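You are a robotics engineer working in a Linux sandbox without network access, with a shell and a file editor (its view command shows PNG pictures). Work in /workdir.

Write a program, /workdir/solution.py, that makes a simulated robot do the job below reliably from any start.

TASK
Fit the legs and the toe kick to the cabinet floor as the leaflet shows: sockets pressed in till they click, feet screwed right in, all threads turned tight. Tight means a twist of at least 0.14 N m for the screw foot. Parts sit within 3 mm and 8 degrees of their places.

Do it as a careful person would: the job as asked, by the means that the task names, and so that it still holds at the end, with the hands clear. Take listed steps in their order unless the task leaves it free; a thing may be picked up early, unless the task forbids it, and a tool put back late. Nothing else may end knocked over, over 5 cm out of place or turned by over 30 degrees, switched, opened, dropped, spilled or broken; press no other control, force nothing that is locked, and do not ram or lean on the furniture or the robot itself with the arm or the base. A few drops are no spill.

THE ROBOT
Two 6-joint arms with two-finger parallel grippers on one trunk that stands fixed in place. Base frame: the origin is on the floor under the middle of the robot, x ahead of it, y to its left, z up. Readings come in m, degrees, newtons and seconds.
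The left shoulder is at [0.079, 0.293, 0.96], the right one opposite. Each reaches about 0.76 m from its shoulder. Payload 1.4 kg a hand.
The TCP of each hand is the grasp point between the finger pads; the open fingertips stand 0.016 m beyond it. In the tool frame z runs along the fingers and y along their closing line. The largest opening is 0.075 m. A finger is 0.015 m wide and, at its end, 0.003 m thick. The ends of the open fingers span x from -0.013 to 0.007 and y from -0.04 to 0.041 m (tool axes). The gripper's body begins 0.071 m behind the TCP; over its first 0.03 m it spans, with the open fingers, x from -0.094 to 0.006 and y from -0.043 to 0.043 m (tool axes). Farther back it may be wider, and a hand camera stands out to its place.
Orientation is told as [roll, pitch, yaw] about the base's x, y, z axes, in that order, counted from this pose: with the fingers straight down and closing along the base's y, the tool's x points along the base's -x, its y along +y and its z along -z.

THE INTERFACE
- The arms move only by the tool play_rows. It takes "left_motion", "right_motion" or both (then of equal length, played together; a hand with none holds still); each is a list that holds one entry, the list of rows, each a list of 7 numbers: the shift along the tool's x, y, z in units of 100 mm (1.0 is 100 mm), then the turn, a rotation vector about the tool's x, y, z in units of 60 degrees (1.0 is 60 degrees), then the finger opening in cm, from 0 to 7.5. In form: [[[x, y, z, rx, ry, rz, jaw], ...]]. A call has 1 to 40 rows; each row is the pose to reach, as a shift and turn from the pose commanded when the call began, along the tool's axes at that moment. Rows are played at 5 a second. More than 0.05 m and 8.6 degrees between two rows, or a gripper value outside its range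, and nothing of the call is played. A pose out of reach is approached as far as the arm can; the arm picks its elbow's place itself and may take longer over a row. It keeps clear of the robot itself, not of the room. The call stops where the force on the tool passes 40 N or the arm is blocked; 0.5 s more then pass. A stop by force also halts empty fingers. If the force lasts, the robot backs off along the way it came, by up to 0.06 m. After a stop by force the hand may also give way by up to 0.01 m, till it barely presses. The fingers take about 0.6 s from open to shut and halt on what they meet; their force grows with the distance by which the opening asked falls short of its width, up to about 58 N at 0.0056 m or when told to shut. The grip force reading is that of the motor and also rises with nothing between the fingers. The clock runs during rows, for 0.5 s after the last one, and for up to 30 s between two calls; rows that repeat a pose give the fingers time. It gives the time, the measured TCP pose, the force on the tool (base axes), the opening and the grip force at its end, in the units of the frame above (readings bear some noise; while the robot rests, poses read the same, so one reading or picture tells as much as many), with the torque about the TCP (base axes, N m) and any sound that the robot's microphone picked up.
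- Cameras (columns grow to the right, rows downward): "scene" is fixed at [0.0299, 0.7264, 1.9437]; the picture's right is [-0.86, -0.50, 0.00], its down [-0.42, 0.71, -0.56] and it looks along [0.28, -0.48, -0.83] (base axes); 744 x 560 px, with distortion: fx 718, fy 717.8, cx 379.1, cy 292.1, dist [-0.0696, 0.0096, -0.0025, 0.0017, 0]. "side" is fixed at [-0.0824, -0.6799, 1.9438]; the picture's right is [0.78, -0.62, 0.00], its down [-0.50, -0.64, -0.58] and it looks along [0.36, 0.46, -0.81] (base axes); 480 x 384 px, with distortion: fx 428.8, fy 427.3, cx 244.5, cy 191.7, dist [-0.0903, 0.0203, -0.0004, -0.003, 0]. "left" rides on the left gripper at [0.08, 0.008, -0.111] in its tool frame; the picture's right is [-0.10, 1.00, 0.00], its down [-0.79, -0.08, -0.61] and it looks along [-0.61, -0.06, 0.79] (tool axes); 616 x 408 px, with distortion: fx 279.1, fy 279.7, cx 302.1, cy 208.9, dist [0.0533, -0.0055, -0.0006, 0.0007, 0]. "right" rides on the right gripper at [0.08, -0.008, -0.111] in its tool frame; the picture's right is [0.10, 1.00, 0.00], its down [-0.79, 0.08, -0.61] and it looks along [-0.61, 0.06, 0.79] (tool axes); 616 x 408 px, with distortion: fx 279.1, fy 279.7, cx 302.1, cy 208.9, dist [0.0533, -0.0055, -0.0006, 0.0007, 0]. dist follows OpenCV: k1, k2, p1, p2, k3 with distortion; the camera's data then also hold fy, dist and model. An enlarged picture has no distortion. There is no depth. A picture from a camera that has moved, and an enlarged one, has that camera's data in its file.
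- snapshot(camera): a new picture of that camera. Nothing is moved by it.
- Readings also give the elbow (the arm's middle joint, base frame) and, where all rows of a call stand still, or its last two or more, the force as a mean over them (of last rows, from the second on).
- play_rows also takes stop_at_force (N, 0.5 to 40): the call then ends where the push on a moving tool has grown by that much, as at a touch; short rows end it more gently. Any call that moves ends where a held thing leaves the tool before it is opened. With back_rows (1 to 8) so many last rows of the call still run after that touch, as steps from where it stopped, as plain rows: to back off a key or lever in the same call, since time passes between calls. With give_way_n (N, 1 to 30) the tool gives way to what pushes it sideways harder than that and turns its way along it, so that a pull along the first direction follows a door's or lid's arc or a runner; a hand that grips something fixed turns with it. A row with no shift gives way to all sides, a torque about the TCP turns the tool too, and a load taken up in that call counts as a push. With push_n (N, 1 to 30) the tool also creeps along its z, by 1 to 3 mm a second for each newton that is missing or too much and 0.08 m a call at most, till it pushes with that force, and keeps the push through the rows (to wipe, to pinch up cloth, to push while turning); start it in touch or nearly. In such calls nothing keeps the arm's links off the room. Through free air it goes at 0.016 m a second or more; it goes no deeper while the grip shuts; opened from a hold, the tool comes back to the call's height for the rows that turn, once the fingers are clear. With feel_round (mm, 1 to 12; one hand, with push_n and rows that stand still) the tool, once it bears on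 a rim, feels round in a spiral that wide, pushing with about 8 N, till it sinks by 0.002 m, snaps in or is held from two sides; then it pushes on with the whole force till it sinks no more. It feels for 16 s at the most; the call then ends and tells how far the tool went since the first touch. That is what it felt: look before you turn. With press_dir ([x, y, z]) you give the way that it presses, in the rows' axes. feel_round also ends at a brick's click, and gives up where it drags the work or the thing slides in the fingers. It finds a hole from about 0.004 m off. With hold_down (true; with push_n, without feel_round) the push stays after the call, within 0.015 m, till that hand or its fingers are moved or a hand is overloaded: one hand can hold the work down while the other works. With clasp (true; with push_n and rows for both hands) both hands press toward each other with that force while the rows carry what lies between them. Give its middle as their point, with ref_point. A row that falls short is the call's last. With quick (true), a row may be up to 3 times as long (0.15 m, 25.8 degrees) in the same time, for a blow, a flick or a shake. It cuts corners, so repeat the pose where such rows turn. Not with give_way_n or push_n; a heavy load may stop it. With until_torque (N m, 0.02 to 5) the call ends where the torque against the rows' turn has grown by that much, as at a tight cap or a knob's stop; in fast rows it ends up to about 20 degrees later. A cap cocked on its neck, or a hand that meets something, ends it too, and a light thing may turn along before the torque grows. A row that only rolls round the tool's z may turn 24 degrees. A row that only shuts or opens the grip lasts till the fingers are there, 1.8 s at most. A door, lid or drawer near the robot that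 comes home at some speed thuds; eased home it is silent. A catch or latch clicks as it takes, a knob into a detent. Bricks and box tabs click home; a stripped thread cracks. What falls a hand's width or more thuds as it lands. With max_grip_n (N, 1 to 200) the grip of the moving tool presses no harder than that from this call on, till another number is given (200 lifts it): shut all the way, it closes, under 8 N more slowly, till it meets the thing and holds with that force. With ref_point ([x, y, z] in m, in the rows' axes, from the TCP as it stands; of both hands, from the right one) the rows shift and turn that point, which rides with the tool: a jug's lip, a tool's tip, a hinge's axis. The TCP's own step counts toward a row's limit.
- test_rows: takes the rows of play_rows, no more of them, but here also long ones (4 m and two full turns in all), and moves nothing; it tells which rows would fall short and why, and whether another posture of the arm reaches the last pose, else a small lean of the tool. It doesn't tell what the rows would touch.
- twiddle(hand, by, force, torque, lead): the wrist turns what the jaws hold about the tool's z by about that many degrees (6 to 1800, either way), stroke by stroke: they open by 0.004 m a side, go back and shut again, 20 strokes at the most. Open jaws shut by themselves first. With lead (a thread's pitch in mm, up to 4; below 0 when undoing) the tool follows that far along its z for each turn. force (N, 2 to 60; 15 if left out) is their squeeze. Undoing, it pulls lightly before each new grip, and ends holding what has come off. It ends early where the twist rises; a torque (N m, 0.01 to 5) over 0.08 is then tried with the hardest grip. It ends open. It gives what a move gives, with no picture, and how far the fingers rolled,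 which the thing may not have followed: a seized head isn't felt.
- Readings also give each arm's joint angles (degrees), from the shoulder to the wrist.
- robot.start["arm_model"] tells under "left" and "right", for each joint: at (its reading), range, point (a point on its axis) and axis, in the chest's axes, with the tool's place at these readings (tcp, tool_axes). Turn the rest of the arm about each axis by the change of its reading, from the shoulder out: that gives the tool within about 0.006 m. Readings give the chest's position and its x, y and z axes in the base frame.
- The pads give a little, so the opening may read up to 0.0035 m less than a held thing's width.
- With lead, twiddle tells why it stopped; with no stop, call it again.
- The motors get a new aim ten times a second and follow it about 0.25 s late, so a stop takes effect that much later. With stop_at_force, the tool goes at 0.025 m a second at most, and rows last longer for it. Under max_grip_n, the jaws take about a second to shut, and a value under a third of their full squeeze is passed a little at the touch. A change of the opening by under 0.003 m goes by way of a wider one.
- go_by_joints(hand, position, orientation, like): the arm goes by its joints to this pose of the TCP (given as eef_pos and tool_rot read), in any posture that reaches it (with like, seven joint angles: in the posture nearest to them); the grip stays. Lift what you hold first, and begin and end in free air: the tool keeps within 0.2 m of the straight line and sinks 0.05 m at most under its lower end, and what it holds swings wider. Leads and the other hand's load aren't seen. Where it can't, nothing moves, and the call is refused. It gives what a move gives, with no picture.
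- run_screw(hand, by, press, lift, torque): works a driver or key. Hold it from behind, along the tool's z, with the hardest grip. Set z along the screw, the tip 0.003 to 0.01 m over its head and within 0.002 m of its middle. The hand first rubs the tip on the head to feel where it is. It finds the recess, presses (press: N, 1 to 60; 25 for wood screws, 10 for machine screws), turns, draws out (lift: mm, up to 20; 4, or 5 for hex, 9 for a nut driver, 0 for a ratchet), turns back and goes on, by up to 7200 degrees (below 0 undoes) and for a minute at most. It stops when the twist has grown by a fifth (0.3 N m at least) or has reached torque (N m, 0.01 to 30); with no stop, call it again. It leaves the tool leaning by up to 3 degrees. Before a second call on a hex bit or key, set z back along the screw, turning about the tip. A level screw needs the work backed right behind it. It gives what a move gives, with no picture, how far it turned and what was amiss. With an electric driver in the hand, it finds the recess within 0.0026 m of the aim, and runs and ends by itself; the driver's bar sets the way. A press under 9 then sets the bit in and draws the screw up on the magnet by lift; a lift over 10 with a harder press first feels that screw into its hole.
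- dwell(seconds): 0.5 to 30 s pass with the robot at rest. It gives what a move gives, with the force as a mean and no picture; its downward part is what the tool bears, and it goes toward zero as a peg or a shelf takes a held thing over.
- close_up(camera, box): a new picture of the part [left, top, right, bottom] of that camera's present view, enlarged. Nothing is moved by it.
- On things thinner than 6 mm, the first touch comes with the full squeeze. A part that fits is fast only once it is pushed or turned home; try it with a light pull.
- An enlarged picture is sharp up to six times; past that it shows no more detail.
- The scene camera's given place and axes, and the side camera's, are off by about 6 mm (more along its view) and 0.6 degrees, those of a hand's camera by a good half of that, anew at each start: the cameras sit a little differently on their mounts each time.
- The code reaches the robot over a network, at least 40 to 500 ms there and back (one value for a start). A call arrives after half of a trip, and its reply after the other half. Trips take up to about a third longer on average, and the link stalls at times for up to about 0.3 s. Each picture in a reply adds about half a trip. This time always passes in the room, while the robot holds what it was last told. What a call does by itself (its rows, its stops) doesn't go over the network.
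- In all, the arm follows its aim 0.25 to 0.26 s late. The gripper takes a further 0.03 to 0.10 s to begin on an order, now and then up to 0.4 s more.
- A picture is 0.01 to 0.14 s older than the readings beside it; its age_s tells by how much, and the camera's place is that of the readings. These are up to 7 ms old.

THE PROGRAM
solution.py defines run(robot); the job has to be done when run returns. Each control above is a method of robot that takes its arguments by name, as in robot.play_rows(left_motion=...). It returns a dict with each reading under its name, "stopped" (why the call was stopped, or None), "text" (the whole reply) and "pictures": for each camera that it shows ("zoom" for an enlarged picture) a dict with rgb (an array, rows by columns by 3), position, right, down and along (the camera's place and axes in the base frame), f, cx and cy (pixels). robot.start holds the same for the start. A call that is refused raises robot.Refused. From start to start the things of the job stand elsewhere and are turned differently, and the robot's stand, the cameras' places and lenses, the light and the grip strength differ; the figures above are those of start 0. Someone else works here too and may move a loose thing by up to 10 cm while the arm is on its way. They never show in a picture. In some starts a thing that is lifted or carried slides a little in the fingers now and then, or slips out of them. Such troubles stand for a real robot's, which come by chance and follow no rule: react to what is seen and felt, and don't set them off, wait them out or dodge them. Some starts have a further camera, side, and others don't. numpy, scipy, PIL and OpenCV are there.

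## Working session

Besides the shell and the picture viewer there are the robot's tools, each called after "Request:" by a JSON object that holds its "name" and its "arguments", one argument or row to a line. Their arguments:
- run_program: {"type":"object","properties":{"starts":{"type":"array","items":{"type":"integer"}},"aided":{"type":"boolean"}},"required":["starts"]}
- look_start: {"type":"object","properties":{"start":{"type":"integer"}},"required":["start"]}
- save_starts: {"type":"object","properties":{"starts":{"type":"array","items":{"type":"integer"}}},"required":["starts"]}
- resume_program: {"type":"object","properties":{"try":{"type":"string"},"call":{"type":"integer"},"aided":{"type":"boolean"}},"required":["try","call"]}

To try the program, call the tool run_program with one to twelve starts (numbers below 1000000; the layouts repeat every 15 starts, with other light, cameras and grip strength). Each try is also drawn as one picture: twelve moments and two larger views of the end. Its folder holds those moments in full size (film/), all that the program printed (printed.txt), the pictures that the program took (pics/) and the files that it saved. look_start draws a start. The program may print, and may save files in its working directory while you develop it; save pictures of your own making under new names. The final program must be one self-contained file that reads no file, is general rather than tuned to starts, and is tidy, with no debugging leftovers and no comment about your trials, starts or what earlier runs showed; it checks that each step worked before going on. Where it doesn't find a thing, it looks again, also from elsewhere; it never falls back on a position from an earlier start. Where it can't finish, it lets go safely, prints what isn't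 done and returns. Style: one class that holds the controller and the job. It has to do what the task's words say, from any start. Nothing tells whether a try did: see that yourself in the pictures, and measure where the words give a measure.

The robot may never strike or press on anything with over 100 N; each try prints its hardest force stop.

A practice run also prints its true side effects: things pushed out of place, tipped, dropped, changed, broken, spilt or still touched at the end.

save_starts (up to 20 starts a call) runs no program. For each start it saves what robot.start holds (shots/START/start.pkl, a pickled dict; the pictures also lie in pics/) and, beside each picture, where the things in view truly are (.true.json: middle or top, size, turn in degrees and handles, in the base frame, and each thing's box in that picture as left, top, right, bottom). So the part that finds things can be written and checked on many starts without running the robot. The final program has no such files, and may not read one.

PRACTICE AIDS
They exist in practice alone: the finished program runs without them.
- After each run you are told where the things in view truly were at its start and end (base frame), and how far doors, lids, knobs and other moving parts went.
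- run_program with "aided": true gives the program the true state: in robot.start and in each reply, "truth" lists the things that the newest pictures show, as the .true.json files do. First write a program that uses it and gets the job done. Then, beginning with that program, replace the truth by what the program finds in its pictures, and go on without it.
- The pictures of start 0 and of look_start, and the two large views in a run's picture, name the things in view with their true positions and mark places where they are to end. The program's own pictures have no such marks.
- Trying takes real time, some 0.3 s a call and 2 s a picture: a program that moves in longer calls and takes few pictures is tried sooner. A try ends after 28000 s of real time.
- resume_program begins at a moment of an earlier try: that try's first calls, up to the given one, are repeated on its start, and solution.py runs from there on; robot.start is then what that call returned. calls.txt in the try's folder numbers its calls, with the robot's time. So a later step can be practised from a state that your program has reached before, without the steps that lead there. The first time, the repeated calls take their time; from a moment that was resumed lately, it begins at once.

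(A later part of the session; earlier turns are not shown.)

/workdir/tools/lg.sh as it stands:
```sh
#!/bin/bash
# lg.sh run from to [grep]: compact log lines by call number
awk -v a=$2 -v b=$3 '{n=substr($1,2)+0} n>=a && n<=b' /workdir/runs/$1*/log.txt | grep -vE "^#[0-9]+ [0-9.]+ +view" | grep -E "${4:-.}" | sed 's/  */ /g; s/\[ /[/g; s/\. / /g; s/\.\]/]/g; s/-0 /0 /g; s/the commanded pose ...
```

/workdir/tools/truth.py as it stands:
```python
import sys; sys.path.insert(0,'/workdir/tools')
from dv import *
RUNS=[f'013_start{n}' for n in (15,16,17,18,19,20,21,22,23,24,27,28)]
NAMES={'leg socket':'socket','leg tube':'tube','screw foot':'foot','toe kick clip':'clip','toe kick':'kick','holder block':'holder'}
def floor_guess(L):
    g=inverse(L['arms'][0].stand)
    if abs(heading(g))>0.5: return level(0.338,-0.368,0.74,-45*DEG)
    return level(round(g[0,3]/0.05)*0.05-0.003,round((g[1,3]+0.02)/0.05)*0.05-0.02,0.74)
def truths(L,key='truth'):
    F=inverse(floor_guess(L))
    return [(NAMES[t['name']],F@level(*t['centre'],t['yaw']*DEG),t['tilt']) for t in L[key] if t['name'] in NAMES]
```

Request:
{"name": "run_program", "arguments": {
  "starts": [30,31,32,33,34,35,36,38,39,41,42,43],
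  "aided": true
}}

```text
start 30: the program ran to its end; ended at 2504 s after 1691 calls; force stops 0; side effects: none; picture: runs/018_start30/film.png
truly, at the start (base frame, m): leg tube middle [0.417, 0.432, 0.785], turned -178.0 degrees; leg tube middle [0.335, 0.312, 0.785], turned 158.0 degrees; leg tube middle [0.5, 0.156, 0.775], turned 9.0 degrees; leg tube middle [0.65, 0.239, 0.785], turned -56.0 degrees; toe kick clip middle [0.569, -0.467, 0.749], turned 17.0 degrees; toe kick clip middle [0.766, -0.366, 0.749], turned -111.0 degrees; toe kick middle [0.638, -0.019, 0.796], turned -87.0 degrees; leg socket middle [0.329, -0.257, 0.758], turned -100.0 degrees; screw foot middle [0.422, -0.265, 0.767], turned -83.0 degrees; leg socket middle [0.335, 0.223, 0.758], turned -62.0 degrees; screw foot middle [0.629, -0.268, 0.761], turned -59.0 degrees; leg socket middle [0.327, -0.362, 0.758], turned -79.0 degrees; screw foot middle [0.433, -0.447, 0.761], turned -29.0 degrees; leg socket middle [0.32, 0.435, 0.758], turned 139.0 degrees; screw foot middle [0.322, -0.464, 0.761], turned 142.0 degrees; holder block middle [0.475, 0.29, 0.752], turned -90.0 degrees
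truly, at the end (base frame, m): leg tube middle [0.524, 0.1, 0.811], turned 90.0 degrees; leg tube middle [0.373, -0.14, 0.811], turned 90.0 degrees; leg tube middle [0.372, 0.1, 0.811], turned 180.0 degrees; leg tube middle [0.523, -0.14, 0.81], turned -91.0 degrees; toe kick clip middle [0.365, -0.14, 0.795], turned -90.0 degrees; toe kick clip middle [0.779, -0.497, 0.749], turned -73.0 degrees; toe kick middle [0.312, -0.022, 0.808], turned -90.0 degrees; leg socket middle [0.523, -0.14, 0.767], turned 0.0 degrees; screw foot middle [0.475, 0.264, 0.785], turned -42.0 degrees; leg socket middle [0.523, 0.1, 0.768], turned -90.0 degrees; screw foot middle [0.359, 0.366, 0.761], turned -22.0 degrees; leg socket middle [0.373, -0.14, 0.768], turned -90.0 degrees; screw foot middle [0.445, -0.023, 0.779], turned -147.0 degrees; leg socket middle [0.373, 0.1, 0.768], turned 90.0 degrees; screw foot middle [0.419, -0.484, 0.761], turned 45.0 degrees; blue lead middle [0.359, 0.58, 0.743]
Setback: the tube isn't where it was seen.
Setback: the tube isn't where it was seen.
Setback: the fingers didn't close on the clip.
Not done: 1 x clip, 4 x foot, 4 x screwing a foot tight, the toe kick.
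t 2504.0 real 3685 cpu 424

start 31: the program ran to its end; ended at 1207 s after 641 calls; force stops 0; side effects: none; picture: runs/018_start31/film.png
truly, at the start (base frame, m): leg tube middle [0.381, 0.374, 0.785], turned -94.0 degrees; leg tube middle [0.327, 0.367, 0.785], turned 7.0 degrees; leg tube middle [0.574, 0.223, 0.785], turned 175.0 degrees; leg tube middle [0.532, 0.164, 0.785], turned -171.0 degrees; toe kick clip middle [0.703, -0.497, 0.749], turned 161.0 degrees; toe kick clip middle [0.616, -0.446, 0.749], turned -1.0 degrees; toe kick middle [0.622, -0.068, 0.796], turned -91.0 degrees; leg socket middle [0.277, -0.309, 0.758], turned -94.0 degrees; screw foot middle [0.389, -0.302, 0.767], turned -92.0 degrees; leg socket middle [0.285, 0.183, 0.758], turned 7.0 degrees; screw foot middle [0.43, -0.504, 0.761], turned -1.0 degrees; leg socket middle [0.268, -0.403, 0.758], turned 86.0 degrees; screw foot middle [0.603, -0.338, 0.761], turned 154.0 degrees; leg socket middle [0.277, 0.269, 0.758], turned -78.0 degrees; screw foot middle [0.347, -0.503, 0.761], turned 42.0 degrees; holder block middle [0.425, 0.24, 0.752], turned -90.0 degrees
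truly, at the end (base frame, m): leg tube middle [0.323, -0.19, 0.811], turned 180.0 degrees; leg tube middle [0.323, 0.05, 0.811], turned -90.0 degrees; leg tube middle [0.472, -0.19, 0.811], turned 178.0 degrees; leg tube middle [0.472, 0.05, 0.811], turned 179.0 degrees; toe kick clip middle [0.315, 0.05, 0.795], turned -90.0 degrees; toe kick clip middle [0.315, -0.19, 0.795], turned -90.0 degrees; toe kick middle [0.281, -0.071, 0.808], turned -90.0 degrees; leg socket middle [0.472, -0.19, 0.768], turned -90.0 degrees; screw foot middle [0.323, 0.05, 0.857], turned -18.0 degrees; leg socket middle [0.323, 0.05, 0.768], turned 0.0 degrees; screw foot middle [0.472, -0.19, 0.857], turned 40.0 degrees; leg socket middle [0.322, -0.19, 0.768], turned 90.0 degrees; screw foot middle [0.472, 0.05, 0.857], turned -161.0 degrees; leg socket middle [0.473, 0.05, 0.768], turned -90.0 degrees; screw foot middle [0.323, -0.19, 0.857], turned 83.0 degrees; blue lead middle [0.309, 0.53, 0.743]
Setback: the foot isn't where it was seen.
The legs and the toe kick are fitted.
t 1203.0 real 2134 cpu 87

start 32: the program ran to its end; ended at 1077 s after 660 calls; force stops 0; side effects: none; picture: runs/018_start32/film.png
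truly, at the start (base frame, m): leg tube middle [0.651, 0.087, 0.785], turned 50.0 degrees; leg tube middle [0.529, 0.349, 0.785], turned 47.0 degrees; leg tube middle [0.253, 0.206, 0.785], turned -112.0 degrees; leg tube middle [0.682, 0.164, 0.785], turned -117.0 degrees; toe kick clip middle [0.603, -0.398, 0.749], turned -136.0 degrees; toe kick clip middle [0.31, -0.559, 0.749], turned 91.0 degrees; toe kick middle [0.611, -0.134, 0.796], turned -100.0 degrees; leg socket middle [0.238, -0.392, 0.758], turned 20.0 degrees; screw foot middle [0.583, -0.512, 0.761], turned 40.0 degrees; leg socket middle [0.286, 0.134, 0.758], turned -112.0 degrees; screw foot middle [0.326, -0.385, 0.761], turned -137.0 degrees; leg socket middle [0.28, -0.475, 0.758], turned -90.0 degrees; screw foot middle [0.44, -0.556, 0.761], turned 76.0 degrees; leg socket middle [0.411, 0.355, 0.758], turned 67.0 degrees; screw foot middle [0.47, -0.475, 0.767], turned -90.0 degrees; holder block middle [0.425, -0.43, 0.752], turned -90.0 degrees
truly, at the end (base frame, m): leg tube middle [0.472, -0.241, 0.81], turned 0.0 degrees; leg tube middle [0.324, 0.0, 0.81], turned -90.0 degrees; leg tube middle [0.473, -0.001, 0.81], turned -92.0 degrees; leg tube middle [0.323, -0.24, 0.811], turned 180.0 degrees; toe kick clip middle [0.316, -0.001, 0.795], turned -89.0 degrees; toe kick clip middle [0.315, -0.24, 0.795], turned -90.0 degrees; toe kick middle [0.282, -0.121, 0.808], turned -90.0 degrees; leg socket middle [0.322, -0.24, 0.768], turned 0.0 degrees; screw foot middle [0.473, -0.001, 0.857], turned 99.0 degrees; leg socket middle [0.473, -0.001, 0.767], turned 180.0 degrees; screw foot middle [0.323, -0.241, 0.857], turned -123.0 degrees; leg socket middle [0.472, -0.241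, 0.767], turned -90.0 degrees; screw foot middle [0.472, -0.241, 0.857], turned 123.0 degrees; leg socket middle [0.323, 0.0, 0.767], turned -90.0 degrees; screw foot middle [0.324, 0.0, 0.857], turned 0.0 degrees; blue lead middle [0.309, 0.48, 0.743]
The legs and the toe kick are fitted.
t 1074.7 real 1933 cpu 73

start 33: the program ran to its end; ended at 1592 s after 1029 calls; force stops 0; side effects: none; picture: runs/018_start33/film.png
truly, at the start (base frame, m): leg tube middle [0.688, 0.192, 0.757], turned -117.0 degrees; leg tube middle [0.663, 0.142, 0.785], turned 146.0 degrees; leg tube middle [0.516, 0.421, 0.785], turned -70.0 degrees; leg tube middle [0.565, 0.246, 0.757], turned 120.0 degrees; toe kick clip middle [0.583, -0.291, 0.749], turned -165.0 degrees; toe kick clip middle [0.615, -0.394, 0.749], turned 148.0 degrees; toe kick middle [0.579, -0.02, 0.796], turned -90.0 degrees; leg socket middle [0.304, -0.248, 0.758], turned 86.0 degrees; screw foot middle [0.398, -0.264, 0.767], turned -85.0 degrees; leg socket middle [0.255, 0.25, 0.758], turned 41.0 degrees; screw foot middle [0.246, -0.452, 0.761], turned 72.0 degrees; leg socket middle [0.3, -0.329, 0.758], turned -124.0 degrees; screw foot middle [0.488, -0.256, 0.767], turned -85.0 degrees; leg socket middle [0.389, 0.412, 0.758], turned 126.0 degrees; screw foot middle [0.467, -0.454, 0.761], turned 0.0 degrees; holder block middle [0.447, -0.305, 0.752], turned -85.0 degrees
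truly, at the end (base frame, m): leg tube middle [0.324, 0.1, 0.81], turned -180.0 degrees; leg tube middle [0.473, -0.14, 0.811], turned 89.0 degrees; leg tube middle [0.473, 0.1, 0.811], turned -90.0 degrees; leg tube middle [0.323, -0.14, 0.81], turned 0.0 degrees; toe kick clip middle [0.315, -0.139, 0.795], turned -91.0 degrees; toe kick clip middle [0.316, 0.102, 0.795], turned -105.0 degrees; toe kick middle [0.278, -0.018, 0.808], turned -89.0 degrees; leg socket middle [0.473, -0.14, 0.768], turned 180.0 degrees; screw foot middle [0.324, 0.1, 0.857], turned -40.0 degrees; leg socket middle [0.473, 0.1, 0.768], turned -90.0 degrees; screw foot middle [0.323, -0.14, 0.857], turned 132.0 degrees; leg socket middle [0.323, -0.14, 0.767], turned -90.0 degrees; screw foot middle [0.473, 0.101, 0.857], turned -11.0 degrees; leg socket middle [0.323, 0.1, 0.767], turned 90.0 degrees; screw foot middle [0.473, -0.14, 0.857], turned 58.0 degrees; blue lead middle [0.309, 0.58, 0.743]
Setback: the clip isn't seen in the hand.
Setback: the clip isn't seen in the hand.
Setback: the clip isn't seen in the hand.
Setback: the toe kick doesn't go down on the tabs.
Setback: the left arm was stopped: stopped in row 1 (left hand): the held thing left the tool; the commanded pose is now the measured one.
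Setback: the toe kick isn't in its place.
Not done: the toe kick.
t 1590.6 real 2919 cpu 178

start 34: the program ran to its end; ended at 1027 s after 624 calls; force stops 0; side effects: none; picture: runs/018_start34/film.png
truly, at the start (base frame, m): leg tube middle [0.441, 0.36, 0.785], turned 9.0 degrees; leg tube middle [0.716, 0.162, 0.785], turned 109.0 degrees; leg tube middle [0.447, 0.419, 0.785], turned -121.0 degrees; leg tube middle [0.528, 0.142, 0.785], turned 176.0 degrees; toe kick clip middle [0.747, -0.292, 0.749], turned -91.0 degrees; toe kick clip middle [0.529, -0.516, 0.749], turned 88.0 degrees; toe kick middle [0.679, -0.07, 0.796], turned -90.0 degrees; leg socket middle [0.362, -0.318, 0.758], turned 90.0 degrees; screw foot middle [0.413, -0.398, 0.76], turned -91.0 degrees; leg socket middle [0.357, 0.168, 0.758], turned -116.0 degrees; screw foot middle [0.686, -0.377, 0.761], turned -28.0 degrees; leg socket middle [0.404, -0.513, 0.758], turned 151.0 degrees; screw foot middle [0.622, -0.526, 0.761], turned -90.0 degrees; leg socket middle [0.356, 0.267, 0.758], turned -176.0 degrees; screw foot middle [0.352, -0.401, 0.761], turned -168.0 degrees; holder block middle [0.525, 0.24, 0.752], turned -90.0 degrees
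truly, at the end (base frame, m): leg tube middle [0.423, -0.19, 0.81], turned -91.0 degrees; leg tube middle [0.573, -0.191, 0.811], turned 89.0 degrees; leg tube middle [0.423, 0.05, 0.811], turned 180.0 degrees; leg tube middle [0.571, 0.049, 0.811], turned 178.0 degrees; toe kick clip middle [0.414, 0.05, 0.795], turned -90.0 degrees; toe kick clip middle [0.414, -0.19, 0.795], turned -90.0 degrees; toe kick middle [0.36, -0.07, 0.808], turned -91.0 degrees; leg socket middle [0.573, -0.19, 0.768], turned 90.0 degrees; screw foot middle [0.423, -0.19, 0.857], turned -71.0 degrees; leg socket middle [0.572, 0.05, 0.768], turned -90.0 degrees; screw foot middle [0.57, 0.049, 0.858], turned 0.0 degrees; leg socket middle [0.423, -0.19, 0.767], turned 180.0 degrees; screw foot middle [0.573, -0.191, 0.857], turned -61.0 degrees; leg socket middle [0.423, 0.05, 0.768], turned 180.0 degrees; screw foot middle [0.349, -0.391, 0.761], turned -157.0 degrees; blue lead middle [0.409, 0.53, 0.743]
Setback: no foot can be brought to its place.
Setback: no foot can be brought to its place.
Setback: no foot can be brought to its place.
Setback: no foot can be brought to its place.
Setback: no foot can be brought to its place.
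Setback: no foot can be brought to its place.
Not done: 1 x foot, 1 x screwing a foot tight, the toe kick.
t 1023.5 real 1857 cpu 116

start 35: the program ran to its end; ended at 949 s after 628 calls; force stops 1, the hardest at 40 N; side effects: none; picture: runs/018_start35/film.png
truly, at the start (base frame, m): leg tube middle [0.373, 0.399, 0.785], turned 103.0 degrees; leg tube middle [0.294, 0.396, 0.785], turned -15.0 degrees; leg tube middle [0.575, 0.17, 0.785], turned 124.0 degrees; leg tube middle [0.641, 0.196, 0.785], turned 138.0 degrees; toe kick clip middle [0.534, -0.395, 0.749], turned 5.0 degrees; toe kick clip middle [0.667, -0.401, 0.749], turned -166.0 degrees; toe kick middle [0.607, -0.115, 0.796], turned -90.0 degrees; leg socket middle [0.241, -0.321, 0.758], turned -59.0 degrees; screw foot middle [0.37, -0.32, 0.767], turned -91.0 degrees; leg socket middle [0.285, 0.176, 0.758], turned -63.0 degrees; screw foot middle [0.244, -0.509, 0.761], turned -158.0 degrees; leg socket middle [0.256, -0.427, 0.758], turned -90.0 degrees; screw foot middle [0.46, -0.321, 0.767], turned -91.0 degrees; leg socket middle [0.283, 0.309, 0.758], turned 64.0 degrees; screw foot middle [0.377, -0.512, 0.761], turned -124.0 degrees; holder block middle [0.414, -0.366, 0.752], turned -91.0 degrees
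truly, at the end (base frame, m): leg tube middle [0.323, -0.19, 0.81], turned 0.0 degrees; leg tube middle [0.323, 0.05, 0.811], turned -90.0 degrees; leg tube middle [0.473, 0.05, 0.811], turned 89.0 degrees; leg tube middle [0.473, -0.19, 0.811], turned 90.0 degrees; toe kick clip middle [0.315, -0.189, 0.795], turned -93.0 degrees; toe kick clip middle [0.315, 0.051, 0.795], turned -93.0 degrees; toe kick middle [0.281, -0.067, 0.808], turned -90.0 degrees; leg socket middle [0.473, -0.19, 0.768], turned 0.0 degrees; screw foot middle [0.323, -0.19, 0.857], turned -61.0 degrees; leg socket middle [0.323, 0.05, 0.768], turned 0.0 degrees; screw foot middle [0.473, 0.05, 0.857], turned -40.0 degrees; leg socket middle [0.323, -0.19, 0.767], turned -90.0 degrees; screw foot middle [0.323, 0.05, 0.857], turned -31.0 degrees; leg socket middle [0.473, 0.05, 0.768], turned 90.0 degrees; screw foot middle [0.473, -0.19, 0.857], turned -81.0 degrees; blue lead middle [0.309, 0.53, 0.743]
Setback: the left arm was stopped: stopped in row 6 (left hand): the held thing left the tool; the commanded pose is now the measured one.
The legs and the toe kick are fitted.
t 948.1 real 1813 cpu 94

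start 36: the program ran to its end; ended at 1199 s after 676 calls; force stops 0; side effects: none; picture: runs/018_start36/film.png
truly, at the start (base frame, m): leg tube middle [0.339, 0.527, 0.785], turned 160.0 degrees; leg tube middle [0.664, 0.224, 0.785], turned -120.0 degrees; leg tube middle [0.547, 0.482, 0.757], turned 156.0 degrees; leg tube middle [0.467, 0.283, 0.791], turned -99.0 degrees; toe kick clip middle [0.559, -0.203, 0.749], turned 76.0 degrees; toe kick clip middle [0.684, -0.349, 0.749], turned 109.0 degrees; toe kick middle [0.579, 0.03, 0.796], turned -90.0 degrees; leg socket middle [0.263, -0.319, 0.758], turned -127.0 degrees; screw foot middle [0.658, -0.189, 0.761], turned 137.0 degrees; leg socket middle [0.269, 0.282, 0.758], turned -178.0 degrees; screw foot middle [0.573, -0.305, 0.761], turned 22.0 degrees; leg socket middle [0.26, -0.404, 0.758], turned -168.0 degrees; screw foot middle [0.657, 0.007, 0.761], turned -50.0 degrees; leg socket middle [0.268, 0.432, 0.758], turned -80.0 degrees; screw foot middle [0.485, -0.423, 0.761], turned 87.0 degrees; holder block middle [0.425, -0.28, 0.752], turned -90.0 degrees
truly, at the end (base frame, m): leg tube middle [0.473, 0.149, 0.81], turned 88.0 degrees; leg tube middle [0.323, -0.091, 0.811], turned 180.0 degrees; leg tube middle [0.323, 0.149, 0.81], turned 0.0 degrees; leg tube middle [0.473, -0.091, 0.81], turned -90.0 degrees; toe kick clip middle [0.315, -0.091, 0.795], turned -87.0 degrees; toe kick clip middle [0.315, 0.149, 0.795], turned -87.0 degrees; toe kick middle [0.281, 0.027, 0.808], turned -90.0 degrees; leg socket middle [0.473, -0.091, 0.767], turned 0.0 degrees; screw foot middle [0.323, 0.149, 0.857], turned -176.0 degrees; leg socket middle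 [0.473, 0.149, 0.767], turned 90.0 degrees; screw foot middle [0.473, 0.149, 0.857], turned 64.0 degrees; leg socket middle [0.323, -0.09, 0.768], turned -90.0 degrees; screw foot middle [0.323, -0.091, 0.857], turned -82.0 degrees; leg socket middle [0.323, 0.15, 0.767], turned -90.0 degrees; screw foot middle [0.473, -0.091, 0.857], turned 132.0 degrees; blue lead middle [0.309, 0.63, 0.743]
The legs and the toe kick are fitted.
t 1195.8 real 2146 cpu 85

start 38: the program ran to its end; ended at 684 s after 377 calls; force stops 0; side effects: none; picture: runs/018_start38/film.png
truly, at the start (base frame, m): leg tube middle [0.485, 0.517, 0.785], turned -68.0 degrees; leg tube middle [0.304, 0.512, 0.785], turned 38.0 degrees; leg tube middle [0.666, 0.34, 0.785], turned 170.0 degrees; leg tube middle [0.421, 0.533, 0.785], turned 103.0 degrees; toe kick clip middle [0.709, -0.015, 0.749], turned 179.0 degrees; toe kick clip middle [0.702, -0.199, 0.749], turned -177.0 degrees; toe kick middle [0.631, 0.078, 0.796], turned -94.0 degrees; leg socket middle [0.313, -0.192, 0.758], turned 38.0 degrees; screw foot middle [0.572, -0.353, 0.761], turned 37.0 degrees; leg socket middle [0.32, 0.331, 0.758], turned -113.0 degrees; screw foot middle [0.435, -0.25, 0.767], turned -95.0 degrees; leg socket middle [0.314, -0.299, 0.758], turned -171.0 degrees; screw foot middle [0.588, -0.228, 0.759], turned -125.0 degrees; leg socket middle [0.312, 0.427, 0.758], turned -82.0 degrees; screw foot middle [0.434, -0.357, 0.761], turned 178.0 degrees; holder block middle [0.475, 0.39, 0.752], turned -90.0 degrees
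truly, at the end (base frame, m): leg tube middle [0.523, 0.2, 0.81], turned -89.0 degrees; leg tube middle [0.373, 0.2, 0.811], turned 1.0 degrees; leg tube middle [0.372, -0.041, 0.811], turned 89.0 degrees; leg tube middle [0.523, -0.041, 0.811], turned -1.0 degrees; toe kick clip middle [0.728, 0.0, 0.749], turned 162.0 degrees; toe kick clip middle [0.364, -0.041, 0.795], turned -90.0 degrees; toe kick middle [0.311, 0.08, 0.808], turned -90.0 degrees; leg socket middle [0.523, -0.041, 0.768], turned 0.0 degrees; screw foot middle [0.572, -0.356, 0.76], turned 52.0 degrees; leg socket middle [0.373, 0.2, 0.768], turned -90.0 degrees; screw foot middle [0.447, 0.077, 0.779], turned -80.0 degrees; leg socket middle [0.373, -0.04, 0.768], turned 180.0 degrees; screw foot middle [0.588, -0.228, 0.759], turned -125.0 degrees; leg socket middle [0.523, 0.199, 0.767], turned -90.0 degrees; screw foot middle [0.354, -0.206, 0.761], turned -122.0 degrees; blue lead middle [0.359, 0.68, 0.743]
Setback: the fingers didn't close on the clip.
Setback: no clip can be brought to its place.
Setback: no clip can be brought to its place.
Setback: no clip can be brought to its place.
Setback: no clip can be brought to its place.
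Setback: no clip can be brought to its place.
Not done: 1 x clip, 4 x foot, 4 x screwing a foot tight, the toe kick.
t 678.4 real 1147 cpu 130

start 39: the program ran to its end; ended at 984 s after 583 calls; force stops 0; side effects: none; picture: runs/018_start39/film.png
truly, at the start (base frame, m): leg tube middle [0.277, 0.327, 0.785], turned -105.0 degrees; leg tube middle [0.444, 0.191, 0.791], turned -89.0 degrees; leg tube middle [0.325, 0.264, 0.785], turned 69.0 degrees; leg tube middle [0.567, 0.357, 0.785], turned -14.0 degrees; toe kick clip middle [0.722, -0.235, 0.749], turned -171.0 degrees; toe kick clip middle [0.382, -0.511, 0.749], turned -54.0 degrees; toe kick middle [0.645, -0.109, 0.796], turned -88.0 degrees; leg socket middle [0.285, -0.293, 0.758], turned 91.0 degrees; screw foot middle [0.368, -0.314, 0.761], turned -155.0 degrees; leg socket middle [0.346, 0.171, 0.758], turned -106.0 degrees; screw foot middle [0.632, -0.376, 0.761], turned -3.0 degrees; leg socket middle [0.315, -0.419, 0.758], turned -100.0 degrees; screw foot middle [0.491, -0.515, 0.761], turned 180.0 degrees; leg socket middle [0.409, 0.39, 0.758], turned -23.0 degrees; screw foot middle [0.764, -0.487, 0.761], turned 107.0 degrees; holder block middle [0.489, 0.236, 0.752], turned -89.0 degrees
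truly, at the end (base frame, m): leg tube middle [0.373, -0.191, 0.811], turned -90.0 degrees; leg tube middle [0.523, 0.05, 0.811], turned -91.0 degrees; leg tube middle [0.523, -0.191, 0.81], turned -1.0 degrees; leg tube middle [0.373, 0.05, 0.811], turned -90.0 degrees; toe kick clip middle [0.365, 0.051, 0.795], turned -90.0 degrees; toe kick clip middle [0.365, -0.191, 0.795], turned -89.0 degrees; toe kick middle [0.311, -0.062, 0.808], turned -90.0 degrees; leg socket middle [0.523, -0.191, 0.767], turned 90.0 degrees; screw foot middle [0.523, -0.191, 0.857], turned -140.0 degrees; leg socket middle [0.523, 0.049, 0.768], turned -90.0 degrees; screw foot middle [0.523, 0.05, 0.857], turned 26.0 degrees; leg socket middle [0.373, -0.19, 0.768], turned -90.0 degrees; screw foot middle [0.373, -0.191, 0.857], turned -150.0 degrees; leg socket middle [0.373, 0.05, 0.768], turned 0.0 degrees; screw foot middle [0.764, -0.487, 0.761], turned 107.0 degrees; blue lead middle [0.359, 0.53, 0.743]
Setback: no foot can be brought to its place.
Setback: the foot isn't where it was seen.
Setback: the foot isn't where it was seen.
Setback: no foot can be brought to its place.
Setback: no foot can be brought to its place.
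Setback: no foot can be brought to its place.
Not done: 1 x foot, 1 x screwing a foot tight, the toe kick.
t 982.2 real 1908 cpu 244

start 41: the program ran to its end; ended at 830 s after 559 calls; force stops 0; side effects: none; picture: runs/018_start41/film.png
truly, at the start (base frame, m): leg tube middle [0.291, 0.298, 0.785], turned -147.0 degrees; leg tube middle [0.653, 0.213, 0.785], turned -20.0 degrees; leg tube middle [0.446, 0.439, 0.785], turned 160.0 degrees; leg tube middle [0.582, 0.247, 0.785], turned -141.0 degrees; toe kick clip middle [0.661, -0.108, 0.749], turned -68.0 degrees; toe kick clip middle [0.61, -0.455, 0.749], turned 152.0 degrees; toe kick middle [0.578, -0.018, 0.796], turned -88.0 degrees; leg socket middle [0.272, -0.254, 0.758], turned -69.0 degrees; screw foot middle [0.324, -0.478, 0.761], turned 52.0 degrees; leg socket middle [0.275, 0.222, 0.758], turned -68.0 degrees; screw foot middle [0.71, -0.37, 0.761], turned 105.0 degrees; leg socket middle [0.267, -0.344, 0.758], turned 100.0 degrees; screw foot middle [0.214, -0.462, 0.761], turned -102.0 degrees; leg socket middle [0.292, 0.378, 0.758], turned 53.0 degrees; screw foot middle [0.578, -0.32, 0.761], turned -175.0 degrees; holder block middle [0.425, -0.33, 0.752], turned -90.0 degrees
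truly, at the end (base frame, m): leg tube middle [0.323, -0.14, 0.811], turned 180.0 degrees; leg tube middle [0.322, 0.1, 0.811], turned -91.0 degrees; leg tube middle [0.473, -0.14, 0.81], turned 89.0 degrees; leg tube middle [0.473, 0.1, 0.81], turned 179.0 degrees; toe kick clip middle [0.314, -0.139, 0.795], turned -90.0 degrees; toe kick clip middle [0.314, 0.1, 0.795], turned -90.0 degrees; toe kick middle [0.261, -0.02, 0.808], turned -90.0 degrees; leg socket middle [0.473, -0.14, 0.767], turned 0.0 degrees; screw foot middle [0.473, -0.14, 0.857], turned 96.0 degrees; leg socket middle [0.323, 0.1, 0.768], turned 0.0 degrees; screw foot middle [0.322, 0.1, 0.857], turned 164.0 degrees; leg socket middle [0.323, -0.14, 0.768], turned 90.0 degrees; screw foot middle [0.214, -0.462, 0.761], turned -102.0 degrees; leg socket middle [0.473, 0.1, 0.767], turned -90.0 degrees; screw foot middle [0.473, 0.1, 0.857], turned -114.0 degrees; blue lead middle [0.309, 0.58, 0.743]
Setback: the clip can't be reached where it lies.
Setback: no foot can be brought to its place.
Setback: no foot can be brought to its place.
Setback: no foot can be brought to its place.
Setback: no foot can be brought to its place.
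Setback: no foot can be brought to its place.
Not done: 1 x foot, 1 x screwing a foot tight, the toe kick.
t 827.9 real 1595 cpu 102

start 42: the program ran to its end; ended at 1312 s after 785 calls; force stops 0; side effects: none; picture: runs/018_start42/film.png
truly, at the start (base frame, m): leg tube middle [0.393, 0.347, 0.785], turned 83.0 degrees; leg tube middle [0.579, 0.334, 0.785], turned 157.0 degrees; leg tube middle [0.686, 0.128, 0.785], turned 17.0 degrees; leg tube middle [0.737, 0.21, 0.785], turned 7.0 degrees; toe kick clip middle [0.653, -0.451, 0.749], turned -6.0 degrees; toe kick clip middle [0.637, -0.547, 0.749], turned -59.0 degrees; toe kick middle [0.702, -0.192, 0.796], turned -107.0 degrees; leg socket middle [0.385, -0.349, 0.758], turned -101.0 degrees; screw foot middle [0.741, -0.514, 0.761], turned 45.0 degrees; leg socket middle [0.391, 0.168, 0.758], turned -41.0 degrees; screw foot middle [0.473, -0.36, 0.767], turned 17.0 degrees; leg socket middle [0.363, -0.462, 0.758], turned -95.0 degrees; screw foot middle [0.564, -0.355, 0.767], turned -86.0 degrees; leg socket middle [0.381, 0.259, 0.758], turned 51.0 degrees; screw foot middle [0.42, -0.557, 0.761], turned 113.0 degrees; holder block middle [0.525, 0.19, 0.752], turned -90.0 degrees
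truly, at the end (base frame, m): leg tube middle [0.424, 0.0, 0.81], turned 0.0 degrees; leg tube middle [0.573, 0.0, 0.81], turned 90.0 degrees; leg tube middle [0.423, -0.24, 0.811], turned 0.0 degrees; leg tube middle [0.573, -0.24, 0.81], turned -92.0 degrees; toe kick clip middle [0.416, 0.0, 0.795], turned -91.0 degrees; toe kick clip middle [0.415, -0.24, 0.795], turned -91.0 degrees; toe kick middle [0.382, -0.119, 0.808], turned -90.0 degrees; leg socket middle [0.573, -0.24, 0.767], turned -90.0 degrees; screw foot middle [0.424, 0.0, 0.857], turned 91.0 degrees; leg socket middle [0.573, 0.0, 0.767], turned -90.0 degrees; screw foot middle [0.423, -0.24, 0.857], turned 32.0 degrees; leg socket middle [0.423, -0.24, 0.768], turned -90.0 degrees; screw foot middle [0.573, 0.0, 0.857], turned -58.0 degrees; leg socket middle [0.423, 0.0, 0.767], turned 90.0 degrees; screw foot middle [0.573, -0.24, 0.857], turned 155.0 degrees; blue lead middle [0.409, 0.48, 0.743]
Setback: the hand didn't get down to the toe kick.
The legs and the toe kick are fitted.
t 1310.2 real 2294 cpu 51

start 43: the program ran to its end; ended at 985 s after 588 calls; force stops 0; side effects: none; picture: runs/018_start43/film.png
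truly, at the start (base frame, m): leg tube middle [0.514, 0.388, 0.785], turned -121.0 degrees; leg tube middle [0.554, 0.221, 0.785], turned 66.0 degrees; leg tube middle [0.661, 0.299, 0.785], turned -172.0 degrees; leg tube middle [0.424, 0.152, 0.775], turned -180.0 degrees; toe kick clip middle [0.653, -0.074, 0.749], turned 74.0 degrees; toe kick clip middle [0.649, -0.239, 0.749], turned 84.0 degrees; toe kick middle [0.579, -0.02, 0.796], turned -90.0 degrees; leg socket middle [0.289, -0.277, 0.758], turned 150.0 degrees; screw foot middle [0.388, -0.475, 0.761], turned -20.0 degrees; leg socket middle [0.247, 0.235, 0.758], turned -74.0 degrees; screw foot middle [0.312, -0.473, 0.761], turned 2.0 degrees; leg socket middle [0.287, -0.383, 0.758], turned 16.0 degrees; screw foot middle [0.654, 0.026, 0.761], turned -88.0 degrees; leg socket middle [0.367, 0.441, 0.758], turned 23.0 degrees; screw foot middle [0.653, -0.345, 0.761], turned 26.0 degrees; holder block middle [0.393, 0.295, 0.752], turned -90.0 degrees
truly, at the end (base frame, m): leg tube middle [0.473, 0.1, 0.811], turned -180.0 degrees; leg tube middle [0.323, -0.14, 0.81], turned -2.0 degrees; leg tube middle [0.473, -0.14, 0.81], turned 178.0 degrees; leg tube middle [0.323, 0.1, 0.81], turned 90.0 degrees; toe kick clip middle [0.314, -0.14, 0.795], turned -89.0 degrees; toe kick clip middle [0.315, 0.101, 0.795], turned -90.0 degrees; toe kick middle [0.26, -0.019, 0.808], turned -90.0 degrees; leg socket middle [0.323, 0.1, 0.767], turned -90.0 degrees; screw foot middle [0.473, -0.14, 0.857], turned 37.0 degrees; leg socket middle [0.323, -0.14, 0.767], turned -90.0 degrees; screw foot middle [0.312, -0.473, 0.761], turned 2.0 degrees; leg socket middle [0.473, -0.14, 0.767], turned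 90.0 degrees; screw foot middle [0.323, -0.14, 0.857], turned -134.0 degrees; leg socket middle [0.473, 0.1, 0.768], turned -90.0 degrees; screw foot middle [0.473, 0.1, 0.857], turned 72.0 degrees; blue lead middle [0.309, 0.58, 0.743]
Setback: there is no clear way for the left arm.
Setback: no foot can be brought to its place.
Setback: no foot can be brought to its place.
Setback: no foot can be brought to its place.
Setback: no foot can be brought to its place.
Setback: no foot can be brought to its place.
Not done: 1 x foot, 1 x screwing a foot tight, the toe kick.
t 982.0 real 1792 cpu 108
```

```bash
cd /workdir; for n in 34 41 43; do echo "== $n"; W=330 tools/lg.sh 018_start$n 0 9999 "CALIB|TROUBLE|SURVEY|GRASP.*(foot|kick)" | cut -c1-420 | head -14; done
```

```text
== 34
#24 32.7 CALIB left 7 zeros [0.01 -0.09 0.65 -1.1 -0.22 -1.47] offset [-3.83 0.55 1.44] stand [-3.9 -5.2 -0.7 0.6 -0.5 0.1] mount [2 0.5 -7.7 -0.3 -0.1 -0.2]
#39 59.4 CALIB right 7 zeros [0.01 0.18 0.3 1.01 0.25 -1.01] offset [4.08 1.07 -0.62] stand [-3 -4.1 0.8 -0.6 -0.5 0.1] mount [-1 -2.4 1 -0.1 0.1 0.1]
#50 65.8 SURVEY [('holder', 27, -310, 12, 0), ('holder', 27, 312, 11, 0), ('toe kick', 188, 6, 50, 0), ('tube', 219, 233, 54, 0), ('tube', 30, 213, 54, 0), ('clip', 257, -222, 9, 0), ('tube', -57, 432, 55, 0), ('tube', -51, 488, 55, 0), ('clip', 23, -446, 9, 0), ('foot', 126, -455, 30, 0), ('foot', 189, -305, 30, 0), ('socket', 
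#304 494.1 GRASP right foot [129 -458 35] pitch 35 joints [-23 65 55 24 -5 -6]
#384 635.3 GRASP right foot [193 -307 34] pitch 40 joints [-8 68 52 19 -6 -6]
#482 817.2 GRASP right foot [-92 -327 28] pitch 49 joints [-16 24 154 -48 1 2]
#552 950.2 GRASP right toe kick [187 6 53] pitch 41 joints [19 68 43 31 -21 -71]
#570 977.2 TROUBLE in next_step RuntimeError('no foot can be brought to its place') ['next_step:2104', 'next_step:2011', 'advance:1625']
#584 989.5 SURVEY [('holder', 27, -310, 12, 0), ('holder', 27, 312, 11, 0), ('foot', 408, -349, 25, 62), ('toe kick', -135, 5, 67, 0)] fitted [('socket', 1), ('socket', 0), ('socket', 2), ('socket', 3), ('tube', 0), ('tube', 2), ('tube', 3), ('tube', 1), ('clip', 3), ('clip', 2), ('foot', 1), ('foot', 0), ('foot', 3)] leaflet [3
#584 989.5 TROUBLE in next_step RuntimeError('no foot can be brought to its place') ['next_step:2104', 'next_step:2011', 'advance:1625']
#594 997.5 SURVEY [('holder', 27, -310, 12, 0), ('holder', 27, 312, 11, 0), ('foot', 408, -349, 25, 62), ('toe kick', -135, 5, 67, 0)] fitted [('socket', 1), ('socket', 0), ('socket', 2), ('socket', 3), ('tube', 0), ('tube', 2), ('tube', 3), ('tube', 1), ('clip', 3), ('clip', 2), ('foot', 1), ('foot', 0), ('foot', 3)] leaflet [3
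#594 997.5 TROUBLE in next_step RuntimeError('no foot can be brought to its place') ['next_step:2104', 'next_step:2011', 'advance:1625']
#604 1006.1 SURVEY [('holder', 27, -310, 12, 0), ('holder', 27, 312, 11, 0), ('foot', 408, -349, 25, 62), ('toe kick', -135, 5, 67, 0)] fitted [('socket', 1), ('socket', 0), ('socket', 2), ('socket', 3), ('tube', 0), ('tube', 2), ('tube', 3), ('tube', 1), ('clip', 3), ('clip', 2), ('foot', 1), ('foot', 0), ('foot', 3)] leaflet [
#604 1006.1 TROUBLE in next_step RuntimeError('no foot can be brought to its place') ['next_step:2104', 'next_step:2011', 'advance:1625']
== 41
#24 27.8 CALIB left 7 zeros [0.09 0.04 0.14 1.05 1.18 -1.61] offset [4.46 3 -0.48] stand [-5.9 -2.8 0.6 0.4 -0.2 0.4] mount [0.7 1.7 -0.2 -0.4 0 -0.1]
#39 51.4 CALIB right 6 zeros [-0.15 0.13 0.17 1.6 -3.48 -1.14] offset [6.63 -3.91 -1.14] stand [-3.6 -1.5 0.5 -0.6 -0.4 -0.6] mount [2.2 3.3 0.2 0.2 -0.1 -0.2]
#50 57.1 SURVEY [('holder', 27, 311, 11, 0), ('toe kick', 188, 8, 49, 0), ('holder', 27, -310, 12, 0), ('tube', -107, 319, 55, 0), ('tube', 184, 269, 54, 0), ('tube', 256, 233, 55, 0), ('clip', 271, -85, 9, 0), ('foot', 312, -350, 31, 0), ('tube', 48, 461, 54, 0), ('clip', 208, -442, 10, 0), ('foot', -73, -458, 31, 0), ('foot', 
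#229 334.7 TROUBLE in next_step RuntimeError("the clip can't be reached where it lies") ['next_step:2104', 'next_step:2011', 'advance:1626', 'fetch:1521']
#243 345.2 SURVEY [('holder', 27, 311, 11, 0), ('toe kick', 188, 8, 49, 0), ('holder', 27, -310, 12, 0), ('clip', 272, -84, 11, 0), ('foot', 312, -350, 31, 0), ('foot', -73, -458, 31, 0), ('foot', 182, -299, 30, 0), ('foot', 340, -202, 26, 93)] fitted [('socket', 1), ('socket', 0), ('socket', 2), ('socket', 3), ('tube', 0), ('tu
#245 360.8 GRASP right toe kick [184 8 51] pitch 29 joints [29 60 51 43 -13 -62]
#307 439.2 GRASP right foot [-70 -461 33] pitch 5 joints [-32 29 117 28 2 -17]
#377 553.9 GRASP right foot [186 -302 33] pitch 30 joints [0 48 87 15 11 15]
#449 682.0 GRASP right foot [319 -351 35] pitch 45 joints [-6 70 51 13 -2 -4]
#518 799.8 TROUBLE in next_step RuntimeError('no foot can be brought to its place') ['next_step:2104', 'next_step:2011', 'advance:1625']
#529 807.6 SURVEY [('holder', 27, 311, 11, 0), ('holder', 27, -310, 12, 0), ('foot', 340, -202, 26, 93), ('toe kick', -134, 3, 68, 0)] fitted [('socket', 1), ('socket', 0), ('socket', 2), ('socket', 3), ('tube', 0), ('tube', 1), ('tube', 3), ('tube', 2), ('clip', 2), ('clip', 3), ('foot', 1), ('foot', 0), ('foot', 2)] leaflet [3
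#529 807.6 TROUBLE in next_step RuntimeError('no foot can be brought to its place') ['next_step:2104', 'next_step:2011', 'advance:1625']
#539 814.5 SURVEY [('holder', 27, 311, 11, 0), ('holder', 27, -310, 12, 0), ('foot', 340, -202, 26, 93), ('toe kick', -134, 3, 68, 0)] fitted [('socket', 1), ('socket', 0), ('socket', 2), ('socket', 3), ('tube', 0), ('tube', 1), ('tube', 3), ('tube', 2), ('clip', 2), ('clip', 3), ('foot', 1), ('foot', 0), ('foot', 2)] leaflet [3
#539 814.5 TROUBLE in next_step RuntimeError('no foot can be brought to its place') ['next_step:2104', 'next_step:2011', 'advance:1625']
== 43
#24 32.0 CALIB left 7 zeros [0.08 -0.38 0.43 2.75 -0.98 -4.26] offset [12.22 1.83 -1.78] stand [-1.9 -15.2 -1.7 0.9 -0.1 0.3] mount [1.1 -0.8 2.6 0.3 0.2 0 ]
#39 58.7 CALIB right 6 zeros [0.2 -0.21 0.59 -0.11 3.13 -4.57] offset [0.65 7.86 1.06] stand [2.6 -14.3 -0.8 0.1 -0.2 0.9] mount [0.9 1.2 -4.7 -0.5 0.1 0 ]
#50 65.1 SURVEY [('holder', 27, -310, 12, 0), ('holder', -5, 316, 11, 0), ('toe kick', 188, 4, 50, 0), ('tube', 156, 242, 54, 0), ('clip', 243, -217, 9, 0), ('clip', 247, -51, 10, 0), ('foot', 256, -323, 30, 0), ('tube', 263, 319, 54, 0), ('tube', 116, 408, 55, 0), ('foot', -10, -454, 31, 0), ('foot', 256, 46, 32, 0), ('socket',
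#270 459.6 GRASP right toe kick [187 4 53] pitch 32 joints [25 61 51 44 -25 -59]
#328 550.9 GRASP right foot [-7 -456 30] pitch 5 joints [-30 40 98 37 -3 4]
#397 673.5 GRASP right foot [260 -323 32] pitch 30 joints [-6 68 47 35 -6 -1]
#465 799.3 TROUBLE in next_step RuntimeError('there is no clear way for the left arm') ['next_step:2104', 'next_step:2011', 'advance:1626', 'fetch:1516', 'go_over:1510', 'travel:1145']
#476 808.6 SURVEY [('holder', 27, -310, 12, 0), ('holder', -5, 316, 11, 0), ('foot', 256, 46, 32, 0), ('foot', 324, -610, 26, 60), ('toe kick', -134, 3, 68, 0)] fitted [('socket', 0), ('socket', 1), ('socket', 2), ('socket', 3), ('tube', 0), ('tube', 1), ('tube', 3), ('tube', 2), ('clip', 2), ('clip', 3), ('foot', 1), ('foot', 0
#479 823.0 GRASP left foot [260 46 31] pitch 45 joints [-27 68 53 11 -6 -4]
#547 950.3 TROUBLE in next_step RuntimeError('no foot can be brought to its place') ['next_step:2104', 'next_step:2011', 'advance:1625']
#558 958.5 SURVEY [('holder', 27, -310, 12, 0), ('holder', -5, 316, 11, 0), ('foot', 324, -610, 26, 60), ('toe kick', -134, 3, 68, 0)] fitted [('socket', 0), ('socket', 1), ('socket', 2), ('socket', 3), ('tube', 0), ('tube', 1), ('tube', 3), ('tube', 2), ('clip', 2), ('clip', 3), ('foot', 1), ('foot', 0), ('foot', 3)] leaflet [2
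#558 958.5 TROUBLE in next_step RuntimeError('no foot can be brought to its place') ['next_step:2104', 'next_step:2011', 'advance:1625']
#568 966.2 SURVEY [('holder', 27, -310, 12, 0), ('holder', -5, 316, 11, 0), ('foot', 324, -610, 26, 60), ('toe kick', -134, 3, 68, 0)] fitted [('socket', 0), ('socket', 1), ('socket', 2), ('socket', 3), ('tube', 0), ('tube', 1), ('tube', 3), ('tube', 2), ('clip', 2), ('clip', 3), ('foot', 1), ('foot', 0), ('foot', 3)] leaflet [2
#568 966.2 TROUBLE in next_step RuntimeError('no foot can be brought to its place') ['next_step:2104', 'next_step:2011', 'advance:1625']
```

View /workdir/runs/018_start31/film.png

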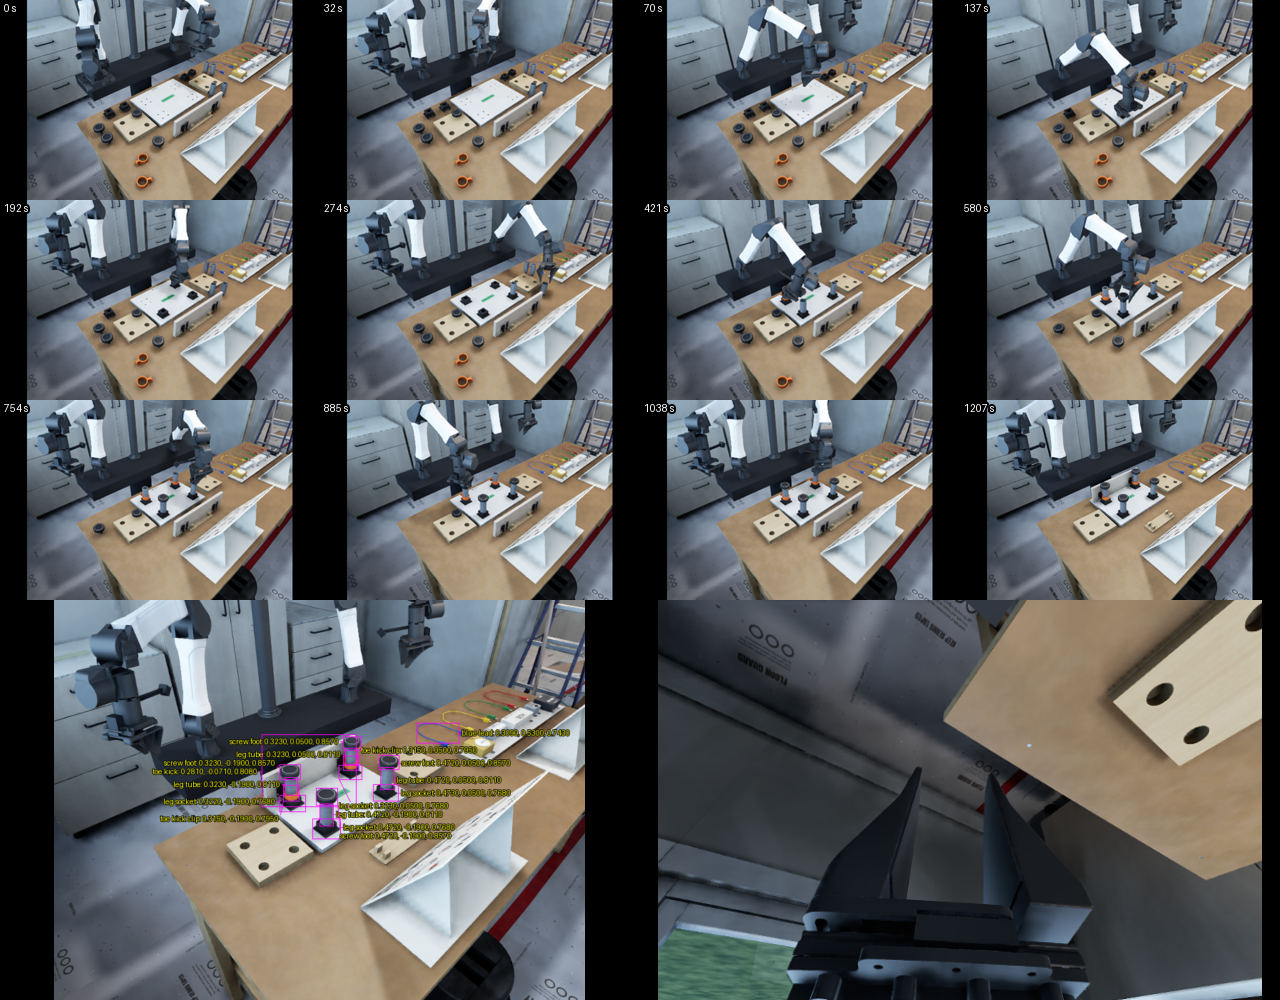

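```bash
cd /workdir && cat tools/state.py; cat tools/survey_test.py | head -40; for n in 34 41 43; do grep -E "view[0-9]+ " runs/018_start$n/log.txt | head -32 | tail -14 | tr '\n' ';'; echo; done
```

```text
import sys; sys.path.insert(0,'/workdir/tools')
from dv import *
import lib, glob
SHARED = {**{n: v for n, v in vars(lib).items() if isinstance(v, SimpleNamespace)}, **{'kind ' + n: k for n, k in KINDS.items()}}
class Loader(pickle.Unpickler):
    def persistent_load(s, n): return SHARED[n]
def unpickled(run,what):
    f = open(f'/workdir/runs/{run}/{what}.pkl', 'rb')
    while True:
        try: yield Loader(f).load()
        except EOFError: return
def views(run,numbers=None):
    out={}
    for d in unpickled(run,'views'):
        if numbers is None or d['number'] in numbers:
            d['rgb']=cv2.imdecode(d.pop('jpg'),1); d['blurs']={}; out[d['number']]=SimpleNamespace(**d)
    return out
def fits(run): return {f['n']:SimpleNamespace(**f) for f in unpickled(run,'fits')}
def states(run): return list(unpickled(run,'states'))
def show(run,ns,which=0):
    F=fits(run); V=views(run,{n for k in ns for n in F[k].views}); ims=[]
    for k in ns:
        f=F[k]
        for n in f.views if which is None else f.views[which:which+1]:
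            v=V[n]; im=bright(v.rgb); draw(im,v,f.shape,f.guess,(0,120,255),f.screens,0.7)
            if f.fit: draw(im,v,f.shape,f.fit.pose,(255,0,0),f.screens,0.9)
            cv2.putText(im,f'{run[4:]} fit{k} {f.who[0]} {f.fit.score if f.fit else 0:.2f}',(5,18),0,0.55,(0,255,0),2); ims.append(im)
    return ims
if __name__=='__main__':
    ims=[]
    for a in sys.argv[1:]:
        run,ns=a.split(':'); ims+=show(run,[int(n) for n in ns.split(',')],None)
    sheet(ims,min(len(ims),2 if len(ims)<=4 else 3),scale=1 if len(ims)<=4 else 0.8)
import sys,time; sys.path.insert(0,'/workdir/tools')
from truth import *
import lib
def one(run,only=None):
    L=load(run); n=int(run.split('start')[1])%15
    f=CabinetFitter(SimpleNamespace(start=pickle.load(open(f'/workdir/shots/{n}/start.pkl','rb'))))
    V=prep(L['views']); tiles=[v for v in V if v.tag=='tile']; hands=[v for v in V if v.tag=='survey']
    if only: tiles=tiles[:3]
    for v in hands: v.screens=finger_screens(v.tcp,OPEN)
    t=time.process_time()
    spread = np.r_[np.array([8, 15, 1]) * MM, np.array([0.1, 0.5, 0.4]) * DEG]
    f.spot_things(tiles); t1=time.process_time()-t; m1={k:f.missing(k) for k in KINDS if k!='floor' and f.missing(k)}
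    used=0
    for v in hands:
        if any(f.missing(k) for k in KINDS if k!='floor'): f.spot_things([v]); used+=1
    m2={k:f.missing(k) for k in KINDS if k!='floor' and f.missing(k)}
    T=truths(L); bad=[]
    for th in f.loose:
        nm={'toe kick':'kick'}.get(th.kind.name,th.kind.name); mid=middle_of(th)
        c=[(np.linalg.norm(P[:2,3]-mid[:2]),tilt) for k,P,tilt in T if k==nm]
        d,tilt=min(c) if c else (9,0)
        if d>0.018 or abs(lean(th.pose)/DEG-tilt)>8 or tilt>5: bad.append((nm,mid.round(3),round(d*1000),round(lean(th.pose)/DEG),tilt))
    print(run,n,'tiles %.0fs'%t1,m1,'hands',used,m2,'%.0fs'%(time.process_time()-t),bad,flush=True)
    if not only: pickle.dump(dict(things=[(t.kind.name,t.pose) for t in f.loose],arms=L['arms']),open(f'/workdir/tools/found{n}.pkl','wb'))
if __name__=='__main__':
    only=len(sys.argv)>2
    for r in RUNS[int(sys.argv[1])::2]: one(r,only)
#37 56.1   view19 right;#39 59.4   view20 right;#43 65.8   view21 scene;#44 65.8   view22 side;#45 65.8   view23 scene;#46 65.8   view24 side;#47 65.8   view25 scene;#48 65.8   view26 side;#49 65.8   view27 scene;#50 65.8   view28 side;#52 101.5   view29 right;#59 110.3   view30 right;#61 113.6   view31 right;#74 130.3   view32 right;
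#37 48.5   view19 right;#39 51.4   view20 right;#43 57.1   view21 scene;#44 57.1   view22 side;#45 57.1   view23 scene;#46 57.1   view24 side;#47 57.1   view25 scene;#48 57.1   view26 side;#49 57.1   view27 scene;#50 57.1   view28 side;#52 92.3   view29 right;#58 99.1   view30 right;#60 102.9   view31 right;#69 111.9   view32 right;
#37 55.4   view19 right;#39 58.7   view20 right;#43 65.1   view21 scene;#44 65.1   view22 side;#45 65.1   view23 scene;#46 65.1   view24 side;#47 65.1   view25 scene;#48 65.1   view26 side;#49 65.1   view27 scene;#50 65.1   view28 side;#52 103.9   view29 left;#59 112.5   view30 left;#61 115.0   view31 left;#68 123.9   view32 left;
```

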